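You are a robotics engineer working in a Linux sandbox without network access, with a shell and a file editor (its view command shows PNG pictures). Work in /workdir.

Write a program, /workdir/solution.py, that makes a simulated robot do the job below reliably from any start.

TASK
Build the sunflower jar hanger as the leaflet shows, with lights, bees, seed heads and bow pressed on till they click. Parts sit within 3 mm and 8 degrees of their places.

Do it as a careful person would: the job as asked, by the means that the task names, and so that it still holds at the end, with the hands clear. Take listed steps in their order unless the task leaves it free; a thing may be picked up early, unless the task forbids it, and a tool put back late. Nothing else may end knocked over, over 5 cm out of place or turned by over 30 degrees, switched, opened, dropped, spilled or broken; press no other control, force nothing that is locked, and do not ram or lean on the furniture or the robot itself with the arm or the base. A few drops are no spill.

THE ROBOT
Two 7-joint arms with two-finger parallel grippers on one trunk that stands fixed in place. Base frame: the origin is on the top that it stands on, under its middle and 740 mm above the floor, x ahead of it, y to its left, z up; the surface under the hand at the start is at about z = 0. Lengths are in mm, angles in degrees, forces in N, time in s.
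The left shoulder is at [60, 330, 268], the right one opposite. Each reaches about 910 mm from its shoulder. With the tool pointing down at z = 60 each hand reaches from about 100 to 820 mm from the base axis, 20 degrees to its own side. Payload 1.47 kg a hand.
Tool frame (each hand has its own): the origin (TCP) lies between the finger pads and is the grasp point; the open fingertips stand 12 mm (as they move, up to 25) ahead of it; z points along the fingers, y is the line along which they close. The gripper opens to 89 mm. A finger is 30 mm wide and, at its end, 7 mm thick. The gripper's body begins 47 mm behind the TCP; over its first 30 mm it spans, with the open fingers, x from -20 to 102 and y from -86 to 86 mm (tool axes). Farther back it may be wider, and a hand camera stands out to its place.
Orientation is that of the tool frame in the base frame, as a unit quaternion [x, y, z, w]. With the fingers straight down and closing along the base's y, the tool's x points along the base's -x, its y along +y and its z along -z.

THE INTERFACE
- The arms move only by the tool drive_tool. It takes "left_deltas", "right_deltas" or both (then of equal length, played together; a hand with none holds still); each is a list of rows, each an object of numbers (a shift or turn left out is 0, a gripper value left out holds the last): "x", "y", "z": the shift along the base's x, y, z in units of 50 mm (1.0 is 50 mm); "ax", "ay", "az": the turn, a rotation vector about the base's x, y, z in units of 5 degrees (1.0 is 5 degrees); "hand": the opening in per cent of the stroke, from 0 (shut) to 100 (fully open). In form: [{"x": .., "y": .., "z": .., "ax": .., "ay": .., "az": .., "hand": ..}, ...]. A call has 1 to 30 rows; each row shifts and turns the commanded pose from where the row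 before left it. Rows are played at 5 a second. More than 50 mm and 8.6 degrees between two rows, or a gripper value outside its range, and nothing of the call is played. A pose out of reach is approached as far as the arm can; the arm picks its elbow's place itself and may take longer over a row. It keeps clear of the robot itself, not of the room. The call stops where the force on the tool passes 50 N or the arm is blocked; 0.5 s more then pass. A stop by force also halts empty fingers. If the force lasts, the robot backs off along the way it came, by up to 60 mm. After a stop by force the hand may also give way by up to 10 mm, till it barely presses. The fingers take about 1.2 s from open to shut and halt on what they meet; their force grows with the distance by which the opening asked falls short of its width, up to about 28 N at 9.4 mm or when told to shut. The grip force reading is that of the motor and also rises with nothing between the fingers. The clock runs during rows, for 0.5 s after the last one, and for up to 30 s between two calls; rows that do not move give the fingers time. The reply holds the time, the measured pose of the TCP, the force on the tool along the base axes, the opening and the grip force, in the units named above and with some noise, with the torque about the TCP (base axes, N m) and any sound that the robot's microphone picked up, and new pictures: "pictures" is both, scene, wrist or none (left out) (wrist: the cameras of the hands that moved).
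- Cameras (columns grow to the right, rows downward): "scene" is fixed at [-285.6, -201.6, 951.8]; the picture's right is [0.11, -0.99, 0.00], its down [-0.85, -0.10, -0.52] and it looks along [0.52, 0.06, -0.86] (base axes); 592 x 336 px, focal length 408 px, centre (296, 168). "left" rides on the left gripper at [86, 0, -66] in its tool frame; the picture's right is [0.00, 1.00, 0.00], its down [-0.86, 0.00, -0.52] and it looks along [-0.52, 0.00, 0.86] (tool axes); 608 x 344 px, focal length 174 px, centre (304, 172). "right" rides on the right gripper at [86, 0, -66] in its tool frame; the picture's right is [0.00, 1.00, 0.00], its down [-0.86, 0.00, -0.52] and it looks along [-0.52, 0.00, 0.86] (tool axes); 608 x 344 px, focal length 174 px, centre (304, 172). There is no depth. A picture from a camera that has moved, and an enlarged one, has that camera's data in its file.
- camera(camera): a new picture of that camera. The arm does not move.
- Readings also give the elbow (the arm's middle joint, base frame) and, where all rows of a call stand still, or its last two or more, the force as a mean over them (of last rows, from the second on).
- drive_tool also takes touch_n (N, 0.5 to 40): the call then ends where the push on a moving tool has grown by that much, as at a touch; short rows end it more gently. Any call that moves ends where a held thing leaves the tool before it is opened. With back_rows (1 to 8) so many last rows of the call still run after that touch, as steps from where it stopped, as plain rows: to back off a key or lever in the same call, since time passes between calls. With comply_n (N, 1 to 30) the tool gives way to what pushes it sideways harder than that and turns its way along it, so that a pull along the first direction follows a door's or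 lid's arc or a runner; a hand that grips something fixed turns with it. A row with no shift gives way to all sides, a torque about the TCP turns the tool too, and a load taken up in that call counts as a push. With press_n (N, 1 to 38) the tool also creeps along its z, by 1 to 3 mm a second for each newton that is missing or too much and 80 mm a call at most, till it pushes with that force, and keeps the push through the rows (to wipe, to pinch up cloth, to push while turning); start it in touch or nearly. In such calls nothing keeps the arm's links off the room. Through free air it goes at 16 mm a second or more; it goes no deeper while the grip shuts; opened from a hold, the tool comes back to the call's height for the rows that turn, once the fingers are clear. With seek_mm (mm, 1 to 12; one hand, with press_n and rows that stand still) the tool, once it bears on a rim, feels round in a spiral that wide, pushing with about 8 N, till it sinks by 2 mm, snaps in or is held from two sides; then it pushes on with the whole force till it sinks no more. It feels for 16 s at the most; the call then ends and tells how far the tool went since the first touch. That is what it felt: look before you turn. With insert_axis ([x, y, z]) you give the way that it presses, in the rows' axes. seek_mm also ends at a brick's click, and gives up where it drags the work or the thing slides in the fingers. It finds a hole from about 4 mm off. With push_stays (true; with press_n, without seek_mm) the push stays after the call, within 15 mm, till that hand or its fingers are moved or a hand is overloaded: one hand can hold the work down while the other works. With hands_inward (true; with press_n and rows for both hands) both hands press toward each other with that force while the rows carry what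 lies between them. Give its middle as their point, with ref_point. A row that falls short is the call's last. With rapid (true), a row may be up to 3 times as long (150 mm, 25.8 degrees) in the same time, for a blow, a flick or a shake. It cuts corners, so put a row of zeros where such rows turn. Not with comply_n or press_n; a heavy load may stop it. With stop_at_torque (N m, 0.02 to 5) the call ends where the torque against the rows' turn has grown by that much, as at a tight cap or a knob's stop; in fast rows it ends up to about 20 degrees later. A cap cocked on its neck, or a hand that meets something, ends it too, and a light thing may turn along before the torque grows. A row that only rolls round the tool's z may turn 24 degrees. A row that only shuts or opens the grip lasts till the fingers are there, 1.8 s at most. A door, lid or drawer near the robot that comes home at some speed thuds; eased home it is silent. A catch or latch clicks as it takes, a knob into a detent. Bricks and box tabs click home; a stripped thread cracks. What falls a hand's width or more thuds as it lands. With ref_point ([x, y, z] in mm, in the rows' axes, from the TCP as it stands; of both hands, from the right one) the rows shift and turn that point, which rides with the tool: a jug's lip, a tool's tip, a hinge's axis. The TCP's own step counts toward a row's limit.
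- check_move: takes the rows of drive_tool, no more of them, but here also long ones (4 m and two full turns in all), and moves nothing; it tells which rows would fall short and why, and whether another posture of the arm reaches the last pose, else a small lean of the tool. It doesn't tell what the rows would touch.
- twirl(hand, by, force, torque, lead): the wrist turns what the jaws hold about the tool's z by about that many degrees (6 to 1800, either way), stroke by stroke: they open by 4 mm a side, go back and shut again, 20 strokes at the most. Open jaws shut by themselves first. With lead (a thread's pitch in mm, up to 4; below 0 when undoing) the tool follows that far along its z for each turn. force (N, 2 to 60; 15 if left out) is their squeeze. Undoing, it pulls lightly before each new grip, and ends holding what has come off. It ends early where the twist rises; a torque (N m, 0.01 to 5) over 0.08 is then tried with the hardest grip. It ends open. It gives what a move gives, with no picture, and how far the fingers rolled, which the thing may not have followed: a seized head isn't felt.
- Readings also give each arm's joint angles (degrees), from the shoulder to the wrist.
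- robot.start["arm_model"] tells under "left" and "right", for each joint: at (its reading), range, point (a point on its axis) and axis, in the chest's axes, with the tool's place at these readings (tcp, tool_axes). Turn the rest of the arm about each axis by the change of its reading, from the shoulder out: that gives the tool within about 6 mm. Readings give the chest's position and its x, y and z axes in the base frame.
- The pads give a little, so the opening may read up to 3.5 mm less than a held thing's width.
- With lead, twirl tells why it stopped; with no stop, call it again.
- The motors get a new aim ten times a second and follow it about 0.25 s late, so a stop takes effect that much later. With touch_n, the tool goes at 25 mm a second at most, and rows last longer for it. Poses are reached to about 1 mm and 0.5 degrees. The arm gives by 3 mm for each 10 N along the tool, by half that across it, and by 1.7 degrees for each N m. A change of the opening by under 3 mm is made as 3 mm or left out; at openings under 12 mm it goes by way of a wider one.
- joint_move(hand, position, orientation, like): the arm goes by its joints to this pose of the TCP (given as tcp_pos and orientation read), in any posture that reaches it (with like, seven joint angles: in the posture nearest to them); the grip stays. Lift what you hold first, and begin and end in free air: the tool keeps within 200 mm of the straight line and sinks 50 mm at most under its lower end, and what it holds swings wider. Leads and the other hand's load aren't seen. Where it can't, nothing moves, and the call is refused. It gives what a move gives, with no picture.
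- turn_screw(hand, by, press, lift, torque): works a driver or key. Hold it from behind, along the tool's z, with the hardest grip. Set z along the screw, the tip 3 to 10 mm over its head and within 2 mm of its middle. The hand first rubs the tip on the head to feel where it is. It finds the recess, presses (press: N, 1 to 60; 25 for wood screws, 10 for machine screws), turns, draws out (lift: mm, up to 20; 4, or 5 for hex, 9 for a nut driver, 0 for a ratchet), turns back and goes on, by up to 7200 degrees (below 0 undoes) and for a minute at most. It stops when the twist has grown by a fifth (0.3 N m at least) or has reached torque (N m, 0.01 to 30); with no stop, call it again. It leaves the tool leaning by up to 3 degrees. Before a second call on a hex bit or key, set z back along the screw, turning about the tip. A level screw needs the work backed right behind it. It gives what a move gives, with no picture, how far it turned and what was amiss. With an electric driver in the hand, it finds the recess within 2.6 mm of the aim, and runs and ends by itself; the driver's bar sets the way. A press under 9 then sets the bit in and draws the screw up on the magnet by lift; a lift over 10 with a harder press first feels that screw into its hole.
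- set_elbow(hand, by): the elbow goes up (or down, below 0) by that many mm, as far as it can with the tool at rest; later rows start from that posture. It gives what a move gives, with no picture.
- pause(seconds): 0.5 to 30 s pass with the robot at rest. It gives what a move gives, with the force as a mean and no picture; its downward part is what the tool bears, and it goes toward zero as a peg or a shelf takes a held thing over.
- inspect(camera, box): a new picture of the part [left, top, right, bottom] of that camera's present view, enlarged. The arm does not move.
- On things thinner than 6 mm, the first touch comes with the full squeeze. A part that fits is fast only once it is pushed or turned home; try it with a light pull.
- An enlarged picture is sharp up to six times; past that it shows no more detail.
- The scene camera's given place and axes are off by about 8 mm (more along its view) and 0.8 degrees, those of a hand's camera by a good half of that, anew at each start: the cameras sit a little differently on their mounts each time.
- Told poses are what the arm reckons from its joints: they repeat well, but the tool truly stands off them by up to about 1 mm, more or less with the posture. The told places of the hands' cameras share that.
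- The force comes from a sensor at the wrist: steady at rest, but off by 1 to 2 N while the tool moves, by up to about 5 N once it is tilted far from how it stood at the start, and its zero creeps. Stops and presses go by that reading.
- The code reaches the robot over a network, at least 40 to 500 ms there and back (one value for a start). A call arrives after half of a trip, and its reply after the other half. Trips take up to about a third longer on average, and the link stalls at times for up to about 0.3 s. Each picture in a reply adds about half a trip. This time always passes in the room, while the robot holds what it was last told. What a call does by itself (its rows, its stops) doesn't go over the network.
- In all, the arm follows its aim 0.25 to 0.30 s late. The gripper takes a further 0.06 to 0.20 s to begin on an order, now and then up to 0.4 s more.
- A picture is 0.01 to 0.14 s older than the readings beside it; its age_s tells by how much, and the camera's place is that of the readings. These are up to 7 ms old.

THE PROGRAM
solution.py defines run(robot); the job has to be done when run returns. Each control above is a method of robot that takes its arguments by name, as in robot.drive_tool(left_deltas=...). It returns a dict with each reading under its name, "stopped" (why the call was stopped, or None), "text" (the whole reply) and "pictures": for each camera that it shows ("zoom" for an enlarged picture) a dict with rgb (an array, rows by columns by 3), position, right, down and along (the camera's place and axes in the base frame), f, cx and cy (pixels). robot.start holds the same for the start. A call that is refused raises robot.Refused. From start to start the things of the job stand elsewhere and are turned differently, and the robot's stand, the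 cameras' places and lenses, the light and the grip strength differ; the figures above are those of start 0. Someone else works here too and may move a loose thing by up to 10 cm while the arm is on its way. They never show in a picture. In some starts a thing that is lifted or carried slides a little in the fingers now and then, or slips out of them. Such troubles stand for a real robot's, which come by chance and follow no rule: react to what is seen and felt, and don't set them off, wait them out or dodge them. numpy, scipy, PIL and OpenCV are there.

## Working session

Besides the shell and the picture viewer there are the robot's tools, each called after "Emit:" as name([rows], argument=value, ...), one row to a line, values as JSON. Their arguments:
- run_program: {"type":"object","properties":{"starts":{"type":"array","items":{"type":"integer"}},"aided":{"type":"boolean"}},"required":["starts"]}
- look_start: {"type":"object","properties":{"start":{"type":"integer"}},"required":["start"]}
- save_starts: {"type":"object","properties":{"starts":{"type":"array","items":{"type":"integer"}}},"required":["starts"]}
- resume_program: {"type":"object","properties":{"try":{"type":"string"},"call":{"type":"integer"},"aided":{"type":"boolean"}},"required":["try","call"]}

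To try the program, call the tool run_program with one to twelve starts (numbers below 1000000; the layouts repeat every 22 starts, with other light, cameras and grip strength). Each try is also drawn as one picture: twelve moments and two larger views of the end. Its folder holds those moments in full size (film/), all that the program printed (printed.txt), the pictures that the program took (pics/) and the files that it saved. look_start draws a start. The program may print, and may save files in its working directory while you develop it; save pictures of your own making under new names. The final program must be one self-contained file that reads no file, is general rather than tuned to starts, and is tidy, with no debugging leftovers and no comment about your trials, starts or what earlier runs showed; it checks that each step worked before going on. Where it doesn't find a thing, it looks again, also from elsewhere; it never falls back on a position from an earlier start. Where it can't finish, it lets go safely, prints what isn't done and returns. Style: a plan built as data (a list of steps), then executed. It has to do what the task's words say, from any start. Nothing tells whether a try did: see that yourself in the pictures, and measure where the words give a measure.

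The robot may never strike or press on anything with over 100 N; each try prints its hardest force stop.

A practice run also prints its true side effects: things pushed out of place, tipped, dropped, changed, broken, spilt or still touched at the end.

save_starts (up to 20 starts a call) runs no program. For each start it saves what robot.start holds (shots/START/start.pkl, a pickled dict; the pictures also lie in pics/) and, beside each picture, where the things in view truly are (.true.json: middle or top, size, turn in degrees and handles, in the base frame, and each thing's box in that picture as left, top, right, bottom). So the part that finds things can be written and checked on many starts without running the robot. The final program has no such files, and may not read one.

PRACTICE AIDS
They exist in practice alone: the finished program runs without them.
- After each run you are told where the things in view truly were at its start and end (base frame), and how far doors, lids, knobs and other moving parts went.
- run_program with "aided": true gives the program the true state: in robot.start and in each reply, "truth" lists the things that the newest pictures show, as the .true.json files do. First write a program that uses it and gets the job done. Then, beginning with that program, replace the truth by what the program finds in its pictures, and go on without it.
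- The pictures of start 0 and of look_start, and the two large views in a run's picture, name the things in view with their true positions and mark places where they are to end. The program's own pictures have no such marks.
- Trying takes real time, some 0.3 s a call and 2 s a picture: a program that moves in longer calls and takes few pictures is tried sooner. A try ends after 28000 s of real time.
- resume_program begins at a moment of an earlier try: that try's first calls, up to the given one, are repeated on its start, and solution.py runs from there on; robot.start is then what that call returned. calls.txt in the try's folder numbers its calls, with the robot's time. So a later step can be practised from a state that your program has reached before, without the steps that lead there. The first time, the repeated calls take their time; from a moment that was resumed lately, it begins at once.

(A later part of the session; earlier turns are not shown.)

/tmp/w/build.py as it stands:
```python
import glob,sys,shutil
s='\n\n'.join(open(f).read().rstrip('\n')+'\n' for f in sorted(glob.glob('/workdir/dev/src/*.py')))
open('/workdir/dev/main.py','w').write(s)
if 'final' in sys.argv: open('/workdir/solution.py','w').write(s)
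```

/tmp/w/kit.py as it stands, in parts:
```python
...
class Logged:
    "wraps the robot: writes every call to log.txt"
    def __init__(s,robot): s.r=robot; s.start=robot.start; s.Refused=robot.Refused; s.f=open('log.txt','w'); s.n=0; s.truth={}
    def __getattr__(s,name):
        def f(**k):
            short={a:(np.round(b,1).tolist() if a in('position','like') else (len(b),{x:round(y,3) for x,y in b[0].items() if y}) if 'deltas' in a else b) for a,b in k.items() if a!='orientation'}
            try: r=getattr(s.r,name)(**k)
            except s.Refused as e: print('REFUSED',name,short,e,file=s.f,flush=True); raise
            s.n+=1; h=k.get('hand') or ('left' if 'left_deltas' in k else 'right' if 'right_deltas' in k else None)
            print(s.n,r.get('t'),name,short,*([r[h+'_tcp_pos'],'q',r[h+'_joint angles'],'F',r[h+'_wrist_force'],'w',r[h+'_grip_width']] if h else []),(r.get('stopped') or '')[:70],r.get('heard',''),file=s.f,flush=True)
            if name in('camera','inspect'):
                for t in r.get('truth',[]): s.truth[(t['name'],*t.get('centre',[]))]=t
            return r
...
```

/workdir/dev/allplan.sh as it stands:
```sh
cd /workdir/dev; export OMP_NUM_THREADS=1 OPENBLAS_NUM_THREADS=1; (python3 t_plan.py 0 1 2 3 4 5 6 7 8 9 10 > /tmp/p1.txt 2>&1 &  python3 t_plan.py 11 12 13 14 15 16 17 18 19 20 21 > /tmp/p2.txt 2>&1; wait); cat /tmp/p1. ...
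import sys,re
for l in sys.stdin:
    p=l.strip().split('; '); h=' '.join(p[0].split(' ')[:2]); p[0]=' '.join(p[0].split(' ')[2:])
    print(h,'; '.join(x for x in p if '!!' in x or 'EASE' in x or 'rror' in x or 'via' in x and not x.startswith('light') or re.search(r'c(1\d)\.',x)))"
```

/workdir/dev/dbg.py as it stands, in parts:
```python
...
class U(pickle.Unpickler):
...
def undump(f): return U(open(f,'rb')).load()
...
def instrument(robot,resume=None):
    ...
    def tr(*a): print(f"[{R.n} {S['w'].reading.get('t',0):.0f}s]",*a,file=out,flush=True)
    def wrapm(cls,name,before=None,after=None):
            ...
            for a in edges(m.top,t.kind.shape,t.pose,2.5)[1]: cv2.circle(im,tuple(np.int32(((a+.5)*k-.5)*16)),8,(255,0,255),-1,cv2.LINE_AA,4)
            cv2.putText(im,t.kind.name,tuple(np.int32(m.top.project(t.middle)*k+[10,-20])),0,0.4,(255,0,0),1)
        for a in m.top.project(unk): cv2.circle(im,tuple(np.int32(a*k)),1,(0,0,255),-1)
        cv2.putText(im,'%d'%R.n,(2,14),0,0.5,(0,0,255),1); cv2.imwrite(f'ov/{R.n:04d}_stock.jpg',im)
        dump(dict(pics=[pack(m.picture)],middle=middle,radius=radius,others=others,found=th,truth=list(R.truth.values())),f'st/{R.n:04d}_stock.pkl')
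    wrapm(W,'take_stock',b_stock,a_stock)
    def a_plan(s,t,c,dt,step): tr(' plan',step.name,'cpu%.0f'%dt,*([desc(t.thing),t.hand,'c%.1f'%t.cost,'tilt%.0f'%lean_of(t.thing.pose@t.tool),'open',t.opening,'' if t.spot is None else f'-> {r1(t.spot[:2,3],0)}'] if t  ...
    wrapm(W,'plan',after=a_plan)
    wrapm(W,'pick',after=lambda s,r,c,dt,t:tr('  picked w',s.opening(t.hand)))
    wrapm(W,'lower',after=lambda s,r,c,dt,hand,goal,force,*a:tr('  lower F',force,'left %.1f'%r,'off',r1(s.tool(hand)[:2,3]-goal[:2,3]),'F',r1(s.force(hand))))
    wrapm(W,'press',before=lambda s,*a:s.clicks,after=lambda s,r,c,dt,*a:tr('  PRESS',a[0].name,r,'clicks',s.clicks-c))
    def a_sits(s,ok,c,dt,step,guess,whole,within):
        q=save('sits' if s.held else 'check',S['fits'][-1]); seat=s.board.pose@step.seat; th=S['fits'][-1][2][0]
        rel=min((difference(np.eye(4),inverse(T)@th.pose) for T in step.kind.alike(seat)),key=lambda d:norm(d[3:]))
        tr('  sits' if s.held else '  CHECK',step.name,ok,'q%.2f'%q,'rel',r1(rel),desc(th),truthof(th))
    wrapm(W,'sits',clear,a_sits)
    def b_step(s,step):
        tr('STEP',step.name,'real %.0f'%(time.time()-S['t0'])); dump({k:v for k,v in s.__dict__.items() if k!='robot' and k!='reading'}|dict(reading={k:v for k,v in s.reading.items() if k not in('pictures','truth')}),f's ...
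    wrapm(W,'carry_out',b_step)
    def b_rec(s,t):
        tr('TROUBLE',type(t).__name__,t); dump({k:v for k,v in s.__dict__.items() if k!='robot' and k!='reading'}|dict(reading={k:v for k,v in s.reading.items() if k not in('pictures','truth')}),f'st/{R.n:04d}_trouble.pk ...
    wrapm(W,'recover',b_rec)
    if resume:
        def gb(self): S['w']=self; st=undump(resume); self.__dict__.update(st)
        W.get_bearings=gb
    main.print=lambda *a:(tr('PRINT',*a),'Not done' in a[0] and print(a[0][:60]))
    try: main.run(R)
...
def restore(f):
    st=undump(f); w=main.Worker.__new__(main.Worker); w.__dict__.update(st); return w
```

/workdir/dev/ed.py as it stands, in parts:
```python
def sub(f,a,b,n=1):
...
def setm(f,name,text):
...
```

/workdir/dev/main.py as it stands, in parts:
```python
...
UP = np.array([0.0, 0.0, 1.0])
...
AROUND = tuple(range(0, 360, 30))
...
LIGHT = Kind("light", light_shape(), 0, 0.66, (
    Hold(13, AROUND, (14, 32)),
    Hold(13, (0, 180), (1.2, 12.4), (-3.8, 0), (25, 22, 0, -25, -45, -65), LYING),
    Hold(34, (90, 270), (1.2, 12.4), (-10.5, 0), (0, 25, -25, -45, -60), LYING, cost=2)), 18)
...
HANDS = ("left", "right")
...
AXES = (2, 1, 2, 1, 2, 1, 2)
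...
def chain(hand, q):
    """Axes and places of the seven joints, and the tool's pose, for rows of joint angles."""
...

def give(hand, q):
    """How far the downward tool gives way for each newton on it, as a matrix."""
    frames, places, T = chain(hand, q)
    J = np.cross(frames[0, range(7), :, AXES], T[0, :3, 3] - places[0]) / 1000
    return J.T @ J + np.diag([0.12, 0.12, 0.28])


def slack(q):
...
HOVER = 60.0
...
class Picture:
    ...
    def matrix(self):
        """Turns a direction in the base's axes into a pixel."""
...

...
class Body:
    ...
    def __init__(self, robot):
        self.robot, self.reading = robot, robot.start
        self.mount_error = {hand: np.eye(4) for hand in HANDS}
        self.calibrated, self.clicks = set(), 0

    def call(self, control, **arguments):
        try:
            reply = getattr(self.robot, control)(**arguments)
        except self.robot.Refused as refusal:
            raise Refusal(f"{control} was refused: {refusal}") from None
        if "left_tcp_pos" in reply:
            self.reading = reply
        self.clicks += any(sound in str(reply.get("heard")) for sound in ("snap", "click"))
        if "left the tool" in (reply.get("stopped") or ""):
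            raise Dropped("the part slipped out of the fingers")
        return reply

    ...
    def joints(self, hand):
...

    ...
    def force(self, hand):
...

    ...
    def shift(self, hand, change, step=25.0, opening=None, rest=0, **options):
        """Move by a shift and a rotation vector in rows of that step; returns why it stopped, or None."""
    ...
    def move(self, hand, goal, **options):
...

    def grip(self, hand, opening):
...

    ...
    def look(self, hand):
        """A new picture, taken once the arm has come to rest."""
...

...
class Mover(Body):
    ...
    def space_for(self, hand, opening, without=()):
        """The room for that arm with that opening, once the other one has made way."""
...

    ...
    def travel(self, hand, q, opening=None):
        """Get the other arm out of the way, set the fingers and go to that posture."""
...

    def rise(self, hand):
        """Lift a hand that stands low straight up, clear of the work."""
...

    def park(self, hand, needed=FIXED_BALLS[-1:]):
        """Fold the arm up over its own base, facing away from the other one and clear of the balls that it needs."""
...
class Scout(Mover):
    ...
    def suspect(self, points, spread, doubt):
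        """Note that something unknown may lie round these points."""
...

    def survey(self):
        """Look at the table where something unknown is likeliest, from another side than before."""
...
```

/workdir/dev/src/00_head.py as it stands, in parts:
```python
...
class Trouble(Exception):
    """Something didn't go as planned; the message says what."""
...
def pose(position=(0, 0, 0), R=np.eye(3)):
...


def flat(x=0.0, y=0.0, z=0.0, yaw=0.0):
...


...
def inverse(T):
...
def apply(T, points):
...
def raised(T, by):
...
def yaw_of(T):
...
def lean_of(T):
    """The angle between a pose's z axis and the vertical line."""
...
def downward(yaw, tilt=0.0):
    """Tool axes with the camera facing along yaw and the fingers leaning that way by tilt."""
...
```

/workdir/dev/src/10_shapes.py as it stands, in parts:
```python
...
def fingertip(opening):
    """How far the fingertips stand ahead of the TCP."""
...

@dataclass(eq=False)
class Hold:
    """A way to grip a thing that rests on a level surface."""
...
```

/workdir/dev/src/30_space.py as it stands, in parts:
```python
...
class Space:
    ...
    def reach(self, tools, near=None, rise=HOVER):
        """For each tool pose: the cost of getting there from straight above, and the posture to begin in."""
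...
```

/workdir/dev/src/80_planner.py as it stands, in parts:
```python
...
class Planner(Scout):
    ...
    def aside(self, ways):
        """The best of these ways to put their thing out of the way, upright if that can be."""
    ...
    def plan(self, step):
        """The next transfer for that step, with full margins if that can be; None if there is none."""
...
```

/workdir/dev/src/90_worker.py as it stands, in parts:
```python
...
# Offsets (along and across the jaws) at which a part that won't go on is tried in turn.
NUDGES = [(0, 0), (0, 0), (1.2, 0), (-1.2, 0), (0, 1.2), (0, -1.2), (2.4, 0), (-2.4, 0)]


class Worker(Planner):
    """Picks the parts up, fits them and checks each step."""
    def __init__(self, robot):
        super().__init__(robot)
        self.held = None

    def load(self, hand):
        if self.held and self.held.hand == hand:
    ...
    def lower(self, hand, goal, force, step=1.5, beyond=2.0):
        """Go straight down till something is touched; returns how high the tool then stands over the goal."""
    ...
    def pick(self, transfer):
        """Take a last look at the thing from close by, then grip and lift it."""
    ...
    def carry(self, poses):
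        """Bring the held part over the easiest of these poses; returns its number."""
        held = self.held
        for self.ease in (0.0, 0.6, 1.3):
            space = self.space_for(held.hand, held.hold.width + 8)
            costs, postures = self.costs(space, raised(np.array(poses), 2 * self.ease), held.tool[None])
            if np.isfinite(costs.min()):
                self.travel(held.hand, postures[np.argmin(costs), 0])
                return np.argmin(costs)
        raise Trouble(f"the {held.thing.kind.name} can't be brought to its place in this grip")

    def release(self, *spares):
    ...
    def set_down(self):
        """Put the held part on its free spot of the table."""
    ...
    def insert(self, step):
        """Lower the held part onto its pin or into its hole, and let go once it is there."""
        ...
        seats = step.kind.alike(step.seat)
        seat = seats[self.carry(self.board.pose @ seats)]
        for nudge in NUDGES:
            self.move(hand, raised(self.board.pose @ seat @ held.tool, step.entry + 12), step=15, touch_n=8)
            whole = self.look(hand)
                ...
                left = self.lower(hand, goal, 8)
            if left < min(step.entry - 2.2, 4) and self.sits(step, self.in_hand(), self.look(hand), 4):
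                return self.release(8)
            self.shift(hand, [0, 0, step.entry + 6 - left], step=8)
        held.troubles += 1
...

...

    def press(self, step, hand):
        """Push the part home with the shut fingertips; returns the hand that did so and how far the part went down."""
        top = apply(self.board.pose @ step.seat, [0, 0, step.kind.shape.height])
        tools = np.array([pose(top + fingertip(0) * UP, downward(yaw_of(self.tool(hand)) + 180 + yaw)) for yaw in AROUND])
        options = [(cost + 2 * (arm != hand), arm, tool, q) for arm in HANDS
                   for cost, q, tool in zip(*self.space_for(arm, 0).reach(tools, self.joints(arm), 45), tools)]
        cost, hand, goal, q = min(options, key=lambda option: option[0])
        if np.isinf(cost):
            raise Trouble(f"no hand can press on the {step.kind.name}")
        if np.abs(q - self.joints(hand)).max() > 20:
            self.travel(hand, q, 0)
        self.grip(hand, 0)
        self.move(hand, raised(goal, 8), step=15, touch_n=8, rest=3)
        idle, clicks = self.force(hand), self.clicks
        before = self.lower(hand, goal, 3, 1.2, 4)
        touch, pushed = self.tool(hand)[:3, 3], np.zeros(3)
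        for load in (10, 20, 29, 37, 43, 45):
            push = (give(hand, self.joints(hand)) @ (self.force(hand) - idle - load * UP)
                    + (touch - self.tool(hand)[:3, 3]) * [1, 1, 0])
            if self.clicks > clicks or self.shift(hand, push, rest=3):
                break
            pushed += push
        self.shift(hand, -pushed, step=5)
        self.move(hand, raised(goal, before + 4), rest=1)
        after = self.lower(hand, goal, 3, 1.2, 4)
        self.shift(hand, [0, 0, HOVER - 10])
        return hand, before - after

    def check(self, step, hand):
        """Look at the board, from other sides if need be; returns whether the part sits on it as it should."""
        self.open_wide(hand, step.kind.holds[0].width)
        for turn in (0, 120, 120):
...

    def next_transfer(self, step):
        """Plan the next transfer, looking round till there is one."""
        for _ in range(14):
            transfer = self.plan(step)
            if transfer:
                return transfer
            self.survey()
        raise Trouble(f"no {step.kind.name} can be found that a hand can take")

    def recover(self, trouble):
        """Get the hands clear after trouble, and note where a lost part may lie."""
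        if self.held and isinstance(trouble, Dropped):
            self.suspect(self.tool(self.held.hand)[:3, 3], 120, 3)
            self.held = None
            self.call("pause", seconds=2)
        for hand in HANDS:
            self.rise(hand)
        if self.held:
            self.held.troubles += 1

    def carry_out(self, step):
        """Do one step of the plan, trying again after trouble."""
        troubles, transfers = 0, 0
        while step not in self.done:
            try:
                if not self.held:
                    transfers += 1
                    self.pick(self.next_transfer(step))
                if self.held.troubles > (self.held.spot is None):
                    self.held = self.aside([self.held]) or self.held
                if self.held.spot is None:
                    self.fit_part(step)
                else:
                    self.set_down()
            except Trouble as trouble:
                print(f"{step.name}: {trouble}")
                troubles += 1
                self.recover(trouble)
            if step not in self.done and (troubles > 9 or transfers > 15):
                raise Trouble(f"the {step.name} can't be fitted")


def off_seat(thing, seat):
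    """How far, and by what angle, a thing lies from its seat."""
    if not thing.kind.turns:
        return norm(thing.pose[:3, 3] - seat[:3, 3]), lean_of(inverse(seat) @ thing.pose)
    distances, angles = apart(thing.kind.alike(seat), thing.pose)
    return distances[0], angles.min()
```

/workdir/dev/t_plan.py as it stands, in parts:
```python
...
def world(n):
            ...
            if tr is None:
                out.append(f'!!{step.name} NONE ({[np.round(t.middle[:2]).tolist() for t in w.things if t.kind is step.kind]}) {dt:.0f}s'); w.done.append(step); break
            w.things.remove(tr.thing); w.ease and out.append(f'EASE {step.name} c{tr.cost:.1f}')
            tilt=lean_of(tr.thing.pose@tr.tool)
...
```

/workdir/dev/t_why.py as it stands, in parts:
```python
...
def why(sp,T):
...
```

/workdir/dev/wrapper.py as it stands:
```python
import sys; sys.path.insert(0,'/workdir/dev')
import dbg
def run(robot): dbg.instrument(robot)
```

```bash
cd /workdir/dev; python3 - <<'E'
from ed import *
sub('60','self.calibrated, self.clicks = set(), 0','self.calibrated, self.clicked = set(), False')
sub('60','self.clicks += any(','self.clicked |= any(')
sub('90','''        self.held = None

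    def load(''','''        self.held = None  # the transfer that is under way
        self.inserted_by = None  # the hand that has just put a part on its seat

    def load(''')
sub('90','''        seat = seats[self.carry(self.board.pose @ seats)]
''','''        seat = seats[self.carry(self.board.pose @ seats)]
        self.clicked = False
''')
sub('90','''self.look(hand), 4):
                return self.release(8)''','''self.look(hand), 4):
                self.inserted_by = hand
                return self.release(8)''')
setm('90','press','''
    def press(self, step, hand):
        """Push the part home with the shut fingertips, harder and harder till it clicks; returns the hand that did so."""
        top = apply(self.board.pose @ step.seat, [0, 0, step.kind.shape.height])
        tools = np.array([pose(top + fingertip(0) * UP, downward(yaw_of(self.tool(hand)) + 180 + yaw)) for yaw in AROUND])
        for self.ease in EASES:
            options = [(cost + 2 * (arm != hand), arm, tool, q) for arm in HANDS
                       for cost, q, tool in zip(*self.space_for(arm, 0).reach(tools, self.joints(arm), 45), tools)
                       if np.isfinite(cost)]
            if options:
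                break
        else:
            raise Trouble(f"no hand can press on the {step.kind.name}")
        _, hand, goal, q = min(options, key=lambda option: option[0])
        if np.abs(q - self.joints(hand)).max() > 20:
            self.travel(hand, q, 0)
        self.grip(hand, 0)
        self.move(hand, raised(goal, 8), step=15, touch_n=8, rest=3)
        idle = self.force(hand)
        self.lower(hand, goal, 3, 1.2, 4)
        touch, pushed = self.tool(hand)[:3, 3], np.zeros(3)
        for load in (10, 20, 29, 37, 43, 46, 48):
            push = (give(hand, self.joints(hand)) @ (self.force(hand) - idle - load * UP)
                    + (touch - self.tool(hand)[:3, 3]) * [1, 1, 0])
            if self.clicked or self.shift(hand, push, rest=3):
                break
            pushed += push
        self.shift(hand, -pushed, step=5)
        self.shift(hand, [0, 0, HOVER - 10], step=15)
        return hand
''')
sub('90','for self.ease in (0.0, 0.6, 1.3):','for self.ease in EASES:')
sub('90','''(2.4, 0), (-2.4, 0)]
''','''(2.4, 0), (-2.4, 0)]
EASES = (0.0, 0.6, 1.3)  # shares of the safety margins that are given up in turn where there is little room
''')
setm('90','secure','''
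    def secure(self, step):
        """Press the inserted part home if it clicks, and make sure that it sits."""
        for _ in range(3 * step.clicks):
            if not self.clicked:
                self.inserted_by = self.press(step, self.inserted_by)
        sits = self.check(step, self.inserted_by) or self.clicked
        self.inserted_by = None
        if not sits:
            self.suspect(apply(self.board.pose, step.seat[:3, 3]), 60, 2)
            raise Trouble(f"the {step.kind.name} doesn't sit right")
        if step.clicks and not self.clicked:
            print(f"{step.name}: it sits in its place, but no click was heard")
        self.done.append(step)
''')
setm('90','next_transfer','''
    def next_transfer(self, step):
        """Plan the next transfer, looking round till there is one."""
        if self.doubt.max() > 1:
            self.survey()
        for _ in range(14):
            transfer = self.plan(step)
            if transfer:
                return transfer
            self.survey()
        raise Trouble(f"no {step.kind.name} can be found that a hand can take")

    def advance(self, step):
        """Do the next thing that the step needs."""
        if self.held and self.held.troubles > (self.held.spot is None):
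            self.held = self.aside([self.held]) or self.held
        if self.inserted_by:
            self.secure(step)
        elif not self.held:
            self.pick(self.next_transfer(step))
        elif self.held.spot is None:
            self.insert(step)
        else:
            self.set_down()
''')
setm('90','recover','''
    def recover(self, trouble):
        """Get the hands clear after trouble, and note where a lost part may lie."""
        if self.held and isinstance(trouble, Dropped):
            self.suspect(self.tool(self.held.hand)[:3, 3], 120, 3)
            self.held = None
            self.call("pause", seconds=2)
        if self.held:
            self.held.troubles += 1
        for hand in HANDS:
            with suppress(Trouble):
                self.rise(hand)
''')
setm('90','carry_out','''
    def carry_out(self, step):
        """Do one step of the plan, trying again after trouble."""
        troubles = 0
        for _ in range(50):
            try:
                self.advance(step)
            except MISHAPS as trouble:
                print(f"{step.name}: {trouble}")
                troubles += 1
                self.recover(trouble)
            if step in self.done:
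                return
            if troubles > 11:
                break
        raise Trouble(f"the {step.name} can't be fitted")

    def stand_clear(self):
        """Put down what is still held, and take the hands away from the work."""
        with suppress(*MISHAPS):
            if self.held:
                self.held = self.aside([self.held]) or self.held
                if self.held.spot is not None:
                    self.set_down()
        with suppress(Trouble):
            if self.held:
                self.lower(self.held.hand, np.eye(4), 4, 10)
                self.release(12)
        for hand in HANDS if self.leaflet is not None else ():
            with suppress(*MISHAPS):
                self.rise(hand)
                self.park(hand)
''')
sub('95','''    except Trouble as trouble:
        print(f"Stopped: {trouble}.")
    for hand in HANDS:
        worker.rise(hand)
        worker.park(hand)
''','''    except MISHAPS as trouble:
        print(f"Stopped: {trouble}.")
    worker.stand_clear()
''')
s=open('dbg.py').read()
s=s.replace("wrapm(W,'press',before=lambda s,*a:s.clicks,after=lambda s,r,c,dt,*a:tr('  PRESS',a[0].name,r,'clicks',s.clicks-c))","wrapm(W,'press',after=lambda s,r,c,dt,*a:tr('  PRESS',a[0].name,r,'clicks',int(s.clicked),'maxF %.0f'%R.maxf),before=lambda s,*a:setattr(R,'maxf',0))")
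s=s.replace("tr('TROUBLE',type(t).__name__,t);","tr('TROUBLE',type(t).__name__,t,*([] if isinstance(t,Trouble) else traceback.format_exception(t)));")
s=s.replace("st=undump(f); w=main.Worker.__new__(main.Worker); w.__dict__.update(st); return w","st=undump(f); w=main.Worker.__new__(main.Worker); w.__dict__.update(dict(ease=0.0,inserted_by=None,clicked=False)|st); return w")
open('dbg.py','w').write(s)
s=open('kit.py').read()
s=s.replace("s.n=0; s.truth={}","s.n=0; s.truth={}; s.maxf=0").replace("            if name in('camera','inspect'):","            if h: s.maxf=max(s.maxf,r[h+'_wrist_force'][2])\n            if name in('camera','inspect'):")
open('kit.py','w').write(s)
s=open('t_plan.py').read()
s=s.replace("                w.done.append(step); break\n            if step.kind is not LIGHT","""                if step.clicks:
                    top = apply(w.board.pose @ step.seat, [0, 0, step.kind.shape.height]); tools=np.array([pose(top + fingertip(0) * UP, downward(yaw)) for yaw in AROUND]); w.ease=0
                    nok=sum(np.isfinite(w.space_for(a,0).reach(tools,None,45)[0]).sum() for a in HANDS)
                    if nok<3: out.append(f'!!press {step.name} {nok}')
                w.done.append(step); break
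            if step.kind is not LIGHT""")
open('t_plan.py','w').write(s)
E
python3 build.py; bash allplan.sh
```

```text
0 9s !!press bee 3 0; !!light 5 NONE ([]); !!press brown seed head 0
1 11s !!press bee 3 0; light 5: via(light l c10.1 tilt25 [525. 155.]->[515. 149.])
2 10s welcome plate: via(light l c6.9 tilt25 [229. 128.]->[ 87. -127.])
3 11s 
4 18s 
5 8s 
6 9s welcome plate: via(light l c5.2 tilt25 [558. 85.]->[576. 233.])
7 9s leaf 3 r c11.2 tilt42; welcome plate: via(light l c7.8 tilt25 [515. 277.]->[625. 205.]); bee 3: via(bee l c12.4 tilt27 [679. 88.]->[538. 83.])
8 8s 
9 8s 
10 9s !!press bee 3 0; !!press light 5 0
11 13s !!press bee 3 0; light 5: via(light l c10.9 tilt25 [189. 29.]->[140. -31.]); !!press light 5 0
12 9s !!press light 3 0
13 11s leaf 3 l c10.8 tilt42
14 10s 
15 9s 
16 9s 
17 10s 
18 8s leaf 3: via(leaf r c10.9 tilt27 [101. 31.]->[244. 35.]); welcome plate: via(light l c8.4 tilt25 [224. 523.]->[104. 577.]); bee 3: via(bee l c10.6 tilt0 [441. 572.]->[245. 65.]); !!press bee 3 0
19 12s 
20 9s !!press light 3 0
21 10s 
```

```bash
cd /workdir/dev; python3 - <<'E'
from t_why import *
for n,names in ((0,['bee 3','brown seed head']),(1,['bee 3']),(10,['bee 3','light 5']),(11,['bee 3','light 5']),(12,['light 3']),(18,['bee 3']),(20,['light 3'])):
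    w=world(n); w.things=[]
    for name in names:
        k=[s.name for s in PLAN].index(name); step=PLAN[k]; w.done=PLAN[:k]
        top = apply(w.board.pose @ step.seat, [0, 0, step.kind.shape.height])
        print(n,name,top.round(),'in leaflet',apply(inverse(w.leaflet),top).round())
        for tilt in (0,8,14,20,27):
            tools=np.array([pose(top + fingertip(0) * UP, downward(yaw,tilt)) for yaw in range(0,360,15)])
            print('   ',tilt,[why(w.space_for(a,0),tools)[:60] for a in HANDS])
            if any('ok' in why(w.space_for(a,0),tools) for a in HANDS): break
E
```

```text
0 bee 3 [ 128. -270.   27.] in leaflet [-435.  137.   27.]
    0 ['[y-105 t0 hand rob-32 arm rob-53] [y105 t0 hand rob-32 arm r', 'no IK']
    8 ['[y45 t8 hand rob-17 arm rob-26] [y30 t8 hand rob-18 arm rob-', '[y60 t8 hand rob-18 arm own-44] [y45 t8 hand rob-17 arm own-']
    14 ['[y45 t14 hand rob-7 arm rob-5] [y30 t14 hand rob-8 arm rob-6', '[y45 t14 hand rob-7 arm own-28] [y30 t14 hand rob-8 arm own-']
    20 ['[y45 t20 hand rob3 arm rob15] [y30 t20 hand rob2 arm rob15]', '[y45 t20 hand rob3 arm own-6] [y30 t20 hand rob2 arm own-7]']
    27 ['[y90 t27 hand pth8 arm th21] [y-0 t27 hand pth8 arm rob9]', '[y90 t27 hand pth8 arm own10] [y-0 t27 hand pth8 arm own10]']
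0 brown seed head [ 190. -266.   58.] in leaflet [-389.   95.   58.]
    0 ['[y-75 t0 hand rob-0 arm rob-1] [y105 t0 hand pth7 arm rob-1]', '[y-120 t0 hand rob0 arm own-15] [y30 t0 hand pth7 arm own-15']
    8 ['ok 13/24 c0.0', '[y30 t8 hand pth6 arm own3] [y15 t8 hand pth6 arm own3]']
1 bee 3 [ 201. -333.   27.] in leaflet [-319. -109.   27.]
    0 ['[y15 t0 hand pth11 arm rob-3] [y-15 t0 hand pth11 arm rob-3]', '[y45 t0 hand pth11 arm own-17] [y-75 t0 hand pth11 arm own-1']
    8 ['ok 7/24 c0.6', '[y-0 t8 hand pth11 arm own0] [y-15 t8 hand pth11 arm own-0]']
10 bee 3 [ 192. -346.   27.] in leaflet [-341. -157.   27.]
    0 ['[y60 t0 hand rob6 arm rob-21] [y-60 t0 hand rob6 arm rob-21]', '[y-15 t0 hand pth11 arm own-25] [y15 t0 hand pth11 arm own-2']
    8 ['ok 5/24 c1.7', '[y-0 t8 hand pth11 arm own-8] [y-15 t8 hand pth11 arm own-8]']
10 light 5 [ 185. -283.   38.] in leaflet [-350.  -94.   38.]
    0 ['[y15 t0 hand rob3 arm rob-13] [y135 t0 hand rob3 arm rob-13]', '[y150 t0 hand rob16 arm own-25] [y120 t0 hand rob15 arm own-']
    8 ['ok 7/24 c0.7', '[y15 t8 hand th21 arm own-9] [y30 t8 hand th21 arm own-9]']
11 bee 3 [ 212. -384.   27.] in leaflet [-278. -133.   27.]
    0 ['no IK', '[y-60 t0 hand pth11 arm own-3] [y-30 t0 hand pth11 arm own-3']
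    8 ['[y45 t8 hand pth11 arm rob-2] [y60 t8 hand pth11 arm rob-3]', 'ok 13/24 c3.4']
11 light 5 [ 199. -322.   38.] in leaflet [-292.  -71.   38.]
    0 ['[y-75 t0 hand rob0 arm rob-7] [y105 t0 hand rob9 arm rob-7]', '[y-150 t0 hand rob-16 arm own-20] [y150 t0 hand rob-6 arm ow']
    8 ['ok 9/24 c0.4', '[y-0 t8 hand th21 arm own-3] [y15 t8 hand th21 arm own-4]']
12 light 3 [ 107. -212.   38.] in leaflet [-430.  -17.   38.]
    0 ['[y-15 t0 hand rob-11 arm rob-18] [y45 t0 hand rob-2 arm rob-', '[y-165 t0 hand rob15 arm own-30] [y-135 t0 hand rob-29 arm o']
    8 ['ok 1/24 c2.2', '[y75 t8 hand rob19 arm own-14] [y45 t8 hand rob20 arm own-14']
18 bee 3 [164. 327.  27.] in leaflet [-375.  121.   27.]
    0 ['no IK', '[y120 t0 hand rob-19 arm rob-40] [y-120 t0 hand rob-19 arm r']
    8 ['[y-15 t8 hand rob-4 arm own-33] [y-0 t8 hand rob-3 arm own-3', '[y-0 t8 hand rob-3 arm rob-12] [y-15 t8 hand rob-4 arm rob-1']
    14 ['[y-0 t14 hand rob7 arm own-14] [y-15 t14 hand rob6 arm own-1', '[y-0 t14 hand rob7 arm rob8] [y-15 t14 hand rob6 arm rob7]']
    20 ['[y-0 t20 hand pth9 arm own7] [y-15 t20 hand pth9 arm own7]', '[y-15 t20 hand pth9 arm th21] [y15 t20 hand pth9 arm rob16]']
    27 ['[y15 t27 hand pth8 arm th21] [y-45 t27 hand pth8 arm th21]', 'ok 5/24 c0.0']
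20 light 3 [ 141. -231.   38.] in leaflet [-396.  -25.   38.]
    0 ['[y15 t0 hand rob-2 arm rob-18] [y-15 t0 hand rob-6 arm rob-1', '[y165 t0 hand rob12 arm own-30] [y135 t0 hand rob9 arm own-3']
    8 ['ok 2/24 c1.9', '[y60 t8 hand rob20 arm own-13] [y45 t8 hand rob20 arm own-13']
```

```bash
cd /workdir/dev; python3 - <<'E'
from ed import *
sub('90','''EASES = (0.0, 0.6, 1.3)  # shares of the safety margins that are given up in turn where there is little room
''','')
sub('80','''@dataclass(eq=False)
class Step:''','''EASES = (0.0, 0.6, 1.3)  # shares of the safety margins that are given up in turn where there is little room


@dataclass(eq=False)
class Step:''')
sub('80','''                return transfer
        self.ease = 0.0''','''                return transfer
        self.ease = 0.0

    def plan_press(self, step, hand):
        """How to set the shut fingertips, or their lower edge, on the seated part: hand, pose and posture over it."""
        top = apply(self.board.pose @ step.seat, [0, 0, step.kind.shape.height])
        tools = np.array([pose(top, downward(yaw_of(self.tool(hand)) + yaw, tilt)) @ flat(-13.5 * np.sign(tilt), 0, -fingertip(0))
                          for yaw in AROUND for tilt in (0, 8, -8, 15, -15, 22, -22, 30, -30)])
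        for self.ease in EASES:
            options = [(cost + 2 * (arm != hand) + lean_of(tool) / 3, arm, tool, q) for arm in HANDS
                       for cost, q, tool in zip(*self.space_for(arm, 0).reach(tools, self.joints(arm), 45), tools)
                       if np.isfinite(cost)]
            if options:
                return min(options, key=lambda option: option[0])[1:]
        raise Trouble(f"no hand can press on the {step.kind.name}")''')
s=open('src/90_worker.py').read()
a=s.index("        top = apply(self.board.pose @ step.seat, [0, 0, step.kind.shape.height])"); b=s.index("        if np.abs(q - self.joints(hand)).max() > 20:")
s=s[:a]+"        hand, goal, q = self.plan_press(step, hand)\n"+s[b:]
open('src/90_worker.py','w').write(s)
setm('20','give','''
def give(hand, q):
    """How far the tool gives way for each newton on it, as a matrix."""
    frames, places, (T,) = chain(hand, q)
    J = np.cross(frames[0, range(7), :, AXES], T[:3, 3] - places[0]) / 1000
    return J.T @ J + 0.12 * np.eye(3) + 0.16 * np.outer(T[:3, 2], T[:3, 2])
''')
s=open('t_plan.py').read()
a=s.index("                    top = apply"); b=s.index("                w.done.append(step); break\n            if step.kind is not LIGHT")
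s=s[:a]+"""                    h,g,q=w.plan_press(step,tr.hand)
                    if lean_of(g)>1 or w.ease: out.append(f'EASE{w.ease} press {step.name} {h[0]} t{lean_of(g):.0f}')
"""+s[b:]
open('t_plan.py','w').write(s)
s=open('dbg.py').read()
s=s.replace("    wrapm(W,'pick',","    wrapm(W,'plan_press',after=lambda s,r,c,dt,*a:tr('  pressplan',r[0],'tilt%.0f'%lean_of(r[1]),'ease',s.ease))\n    wrapm(W,'pick',")
open('dbg.py','w').write(s)
E
python3 build.py; bash allplan.sh | cut -c1-260
```

```text
0 11s EASE0.0 press bee 3 l t30; EASE0.0 press light 3 l t8; !!light 5 NONE ([]); EASE0.0 press brown seed head l t8
1 13s EASE0.0 press bee 3 l t8; light 5: via(light l c10.1 tilt25 [525. 155.]->[515. 149.])
2 13s welcome plate: via(light l c6.9 tilt25 [229. 128.]->[ 87. -127.])
3 14s 
4 21s 
5 11s 
6 11s welcome plate: via(light l c5.2 tilt25 [558. 85.]->[576. 233.])
7 12s leaf 3 r c11.2 tilt42; welcome plate: via(light l c7.8 tilt25 [515. 277.]->[625. 205.]); bee 3: via(bee l c12.4 tilt27 [679. 88.]->[538. 83.])
8 12s 
9 11s 
10 11s EASE0.0 press bee 3 l t15; EASE0.0 press light 5 l t8
11 16s EASE0.0 press bee 3 r t8; light 5: via(light l c10.9 tilt25 [189. 29.]->[140. -31.]); EASE0.0 press light 5 l t8
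12 11s EASE0.0 press light 3 l t15
13 13s leaf 3 l c10.8 tilt42
14 12s 
15 11s 
16 11s 
17 12s 
18 10s leaf 3: via(leaf r c10.9 tilt27 [101. 31.]->[244. 35.]); welcome plate: via(light l c8.4 tilt25 [224. 523.]->[104. 577.]); bee 3: via(bee l c10.6 tilt0 [441. 572.]->[245. 65.]); EASE0.0 press bee 3 r t22
19 16s 
20 12s EASE0.0 press light 3 l t15
21 13s 
```

```bash
cd /workdir; cp dev/wrapper.py solution.py; df -h . | tail -1; du -sh runs
```

```text
/dev/vda        252G  4.7G   77G   6% /
2.9G	runs
```

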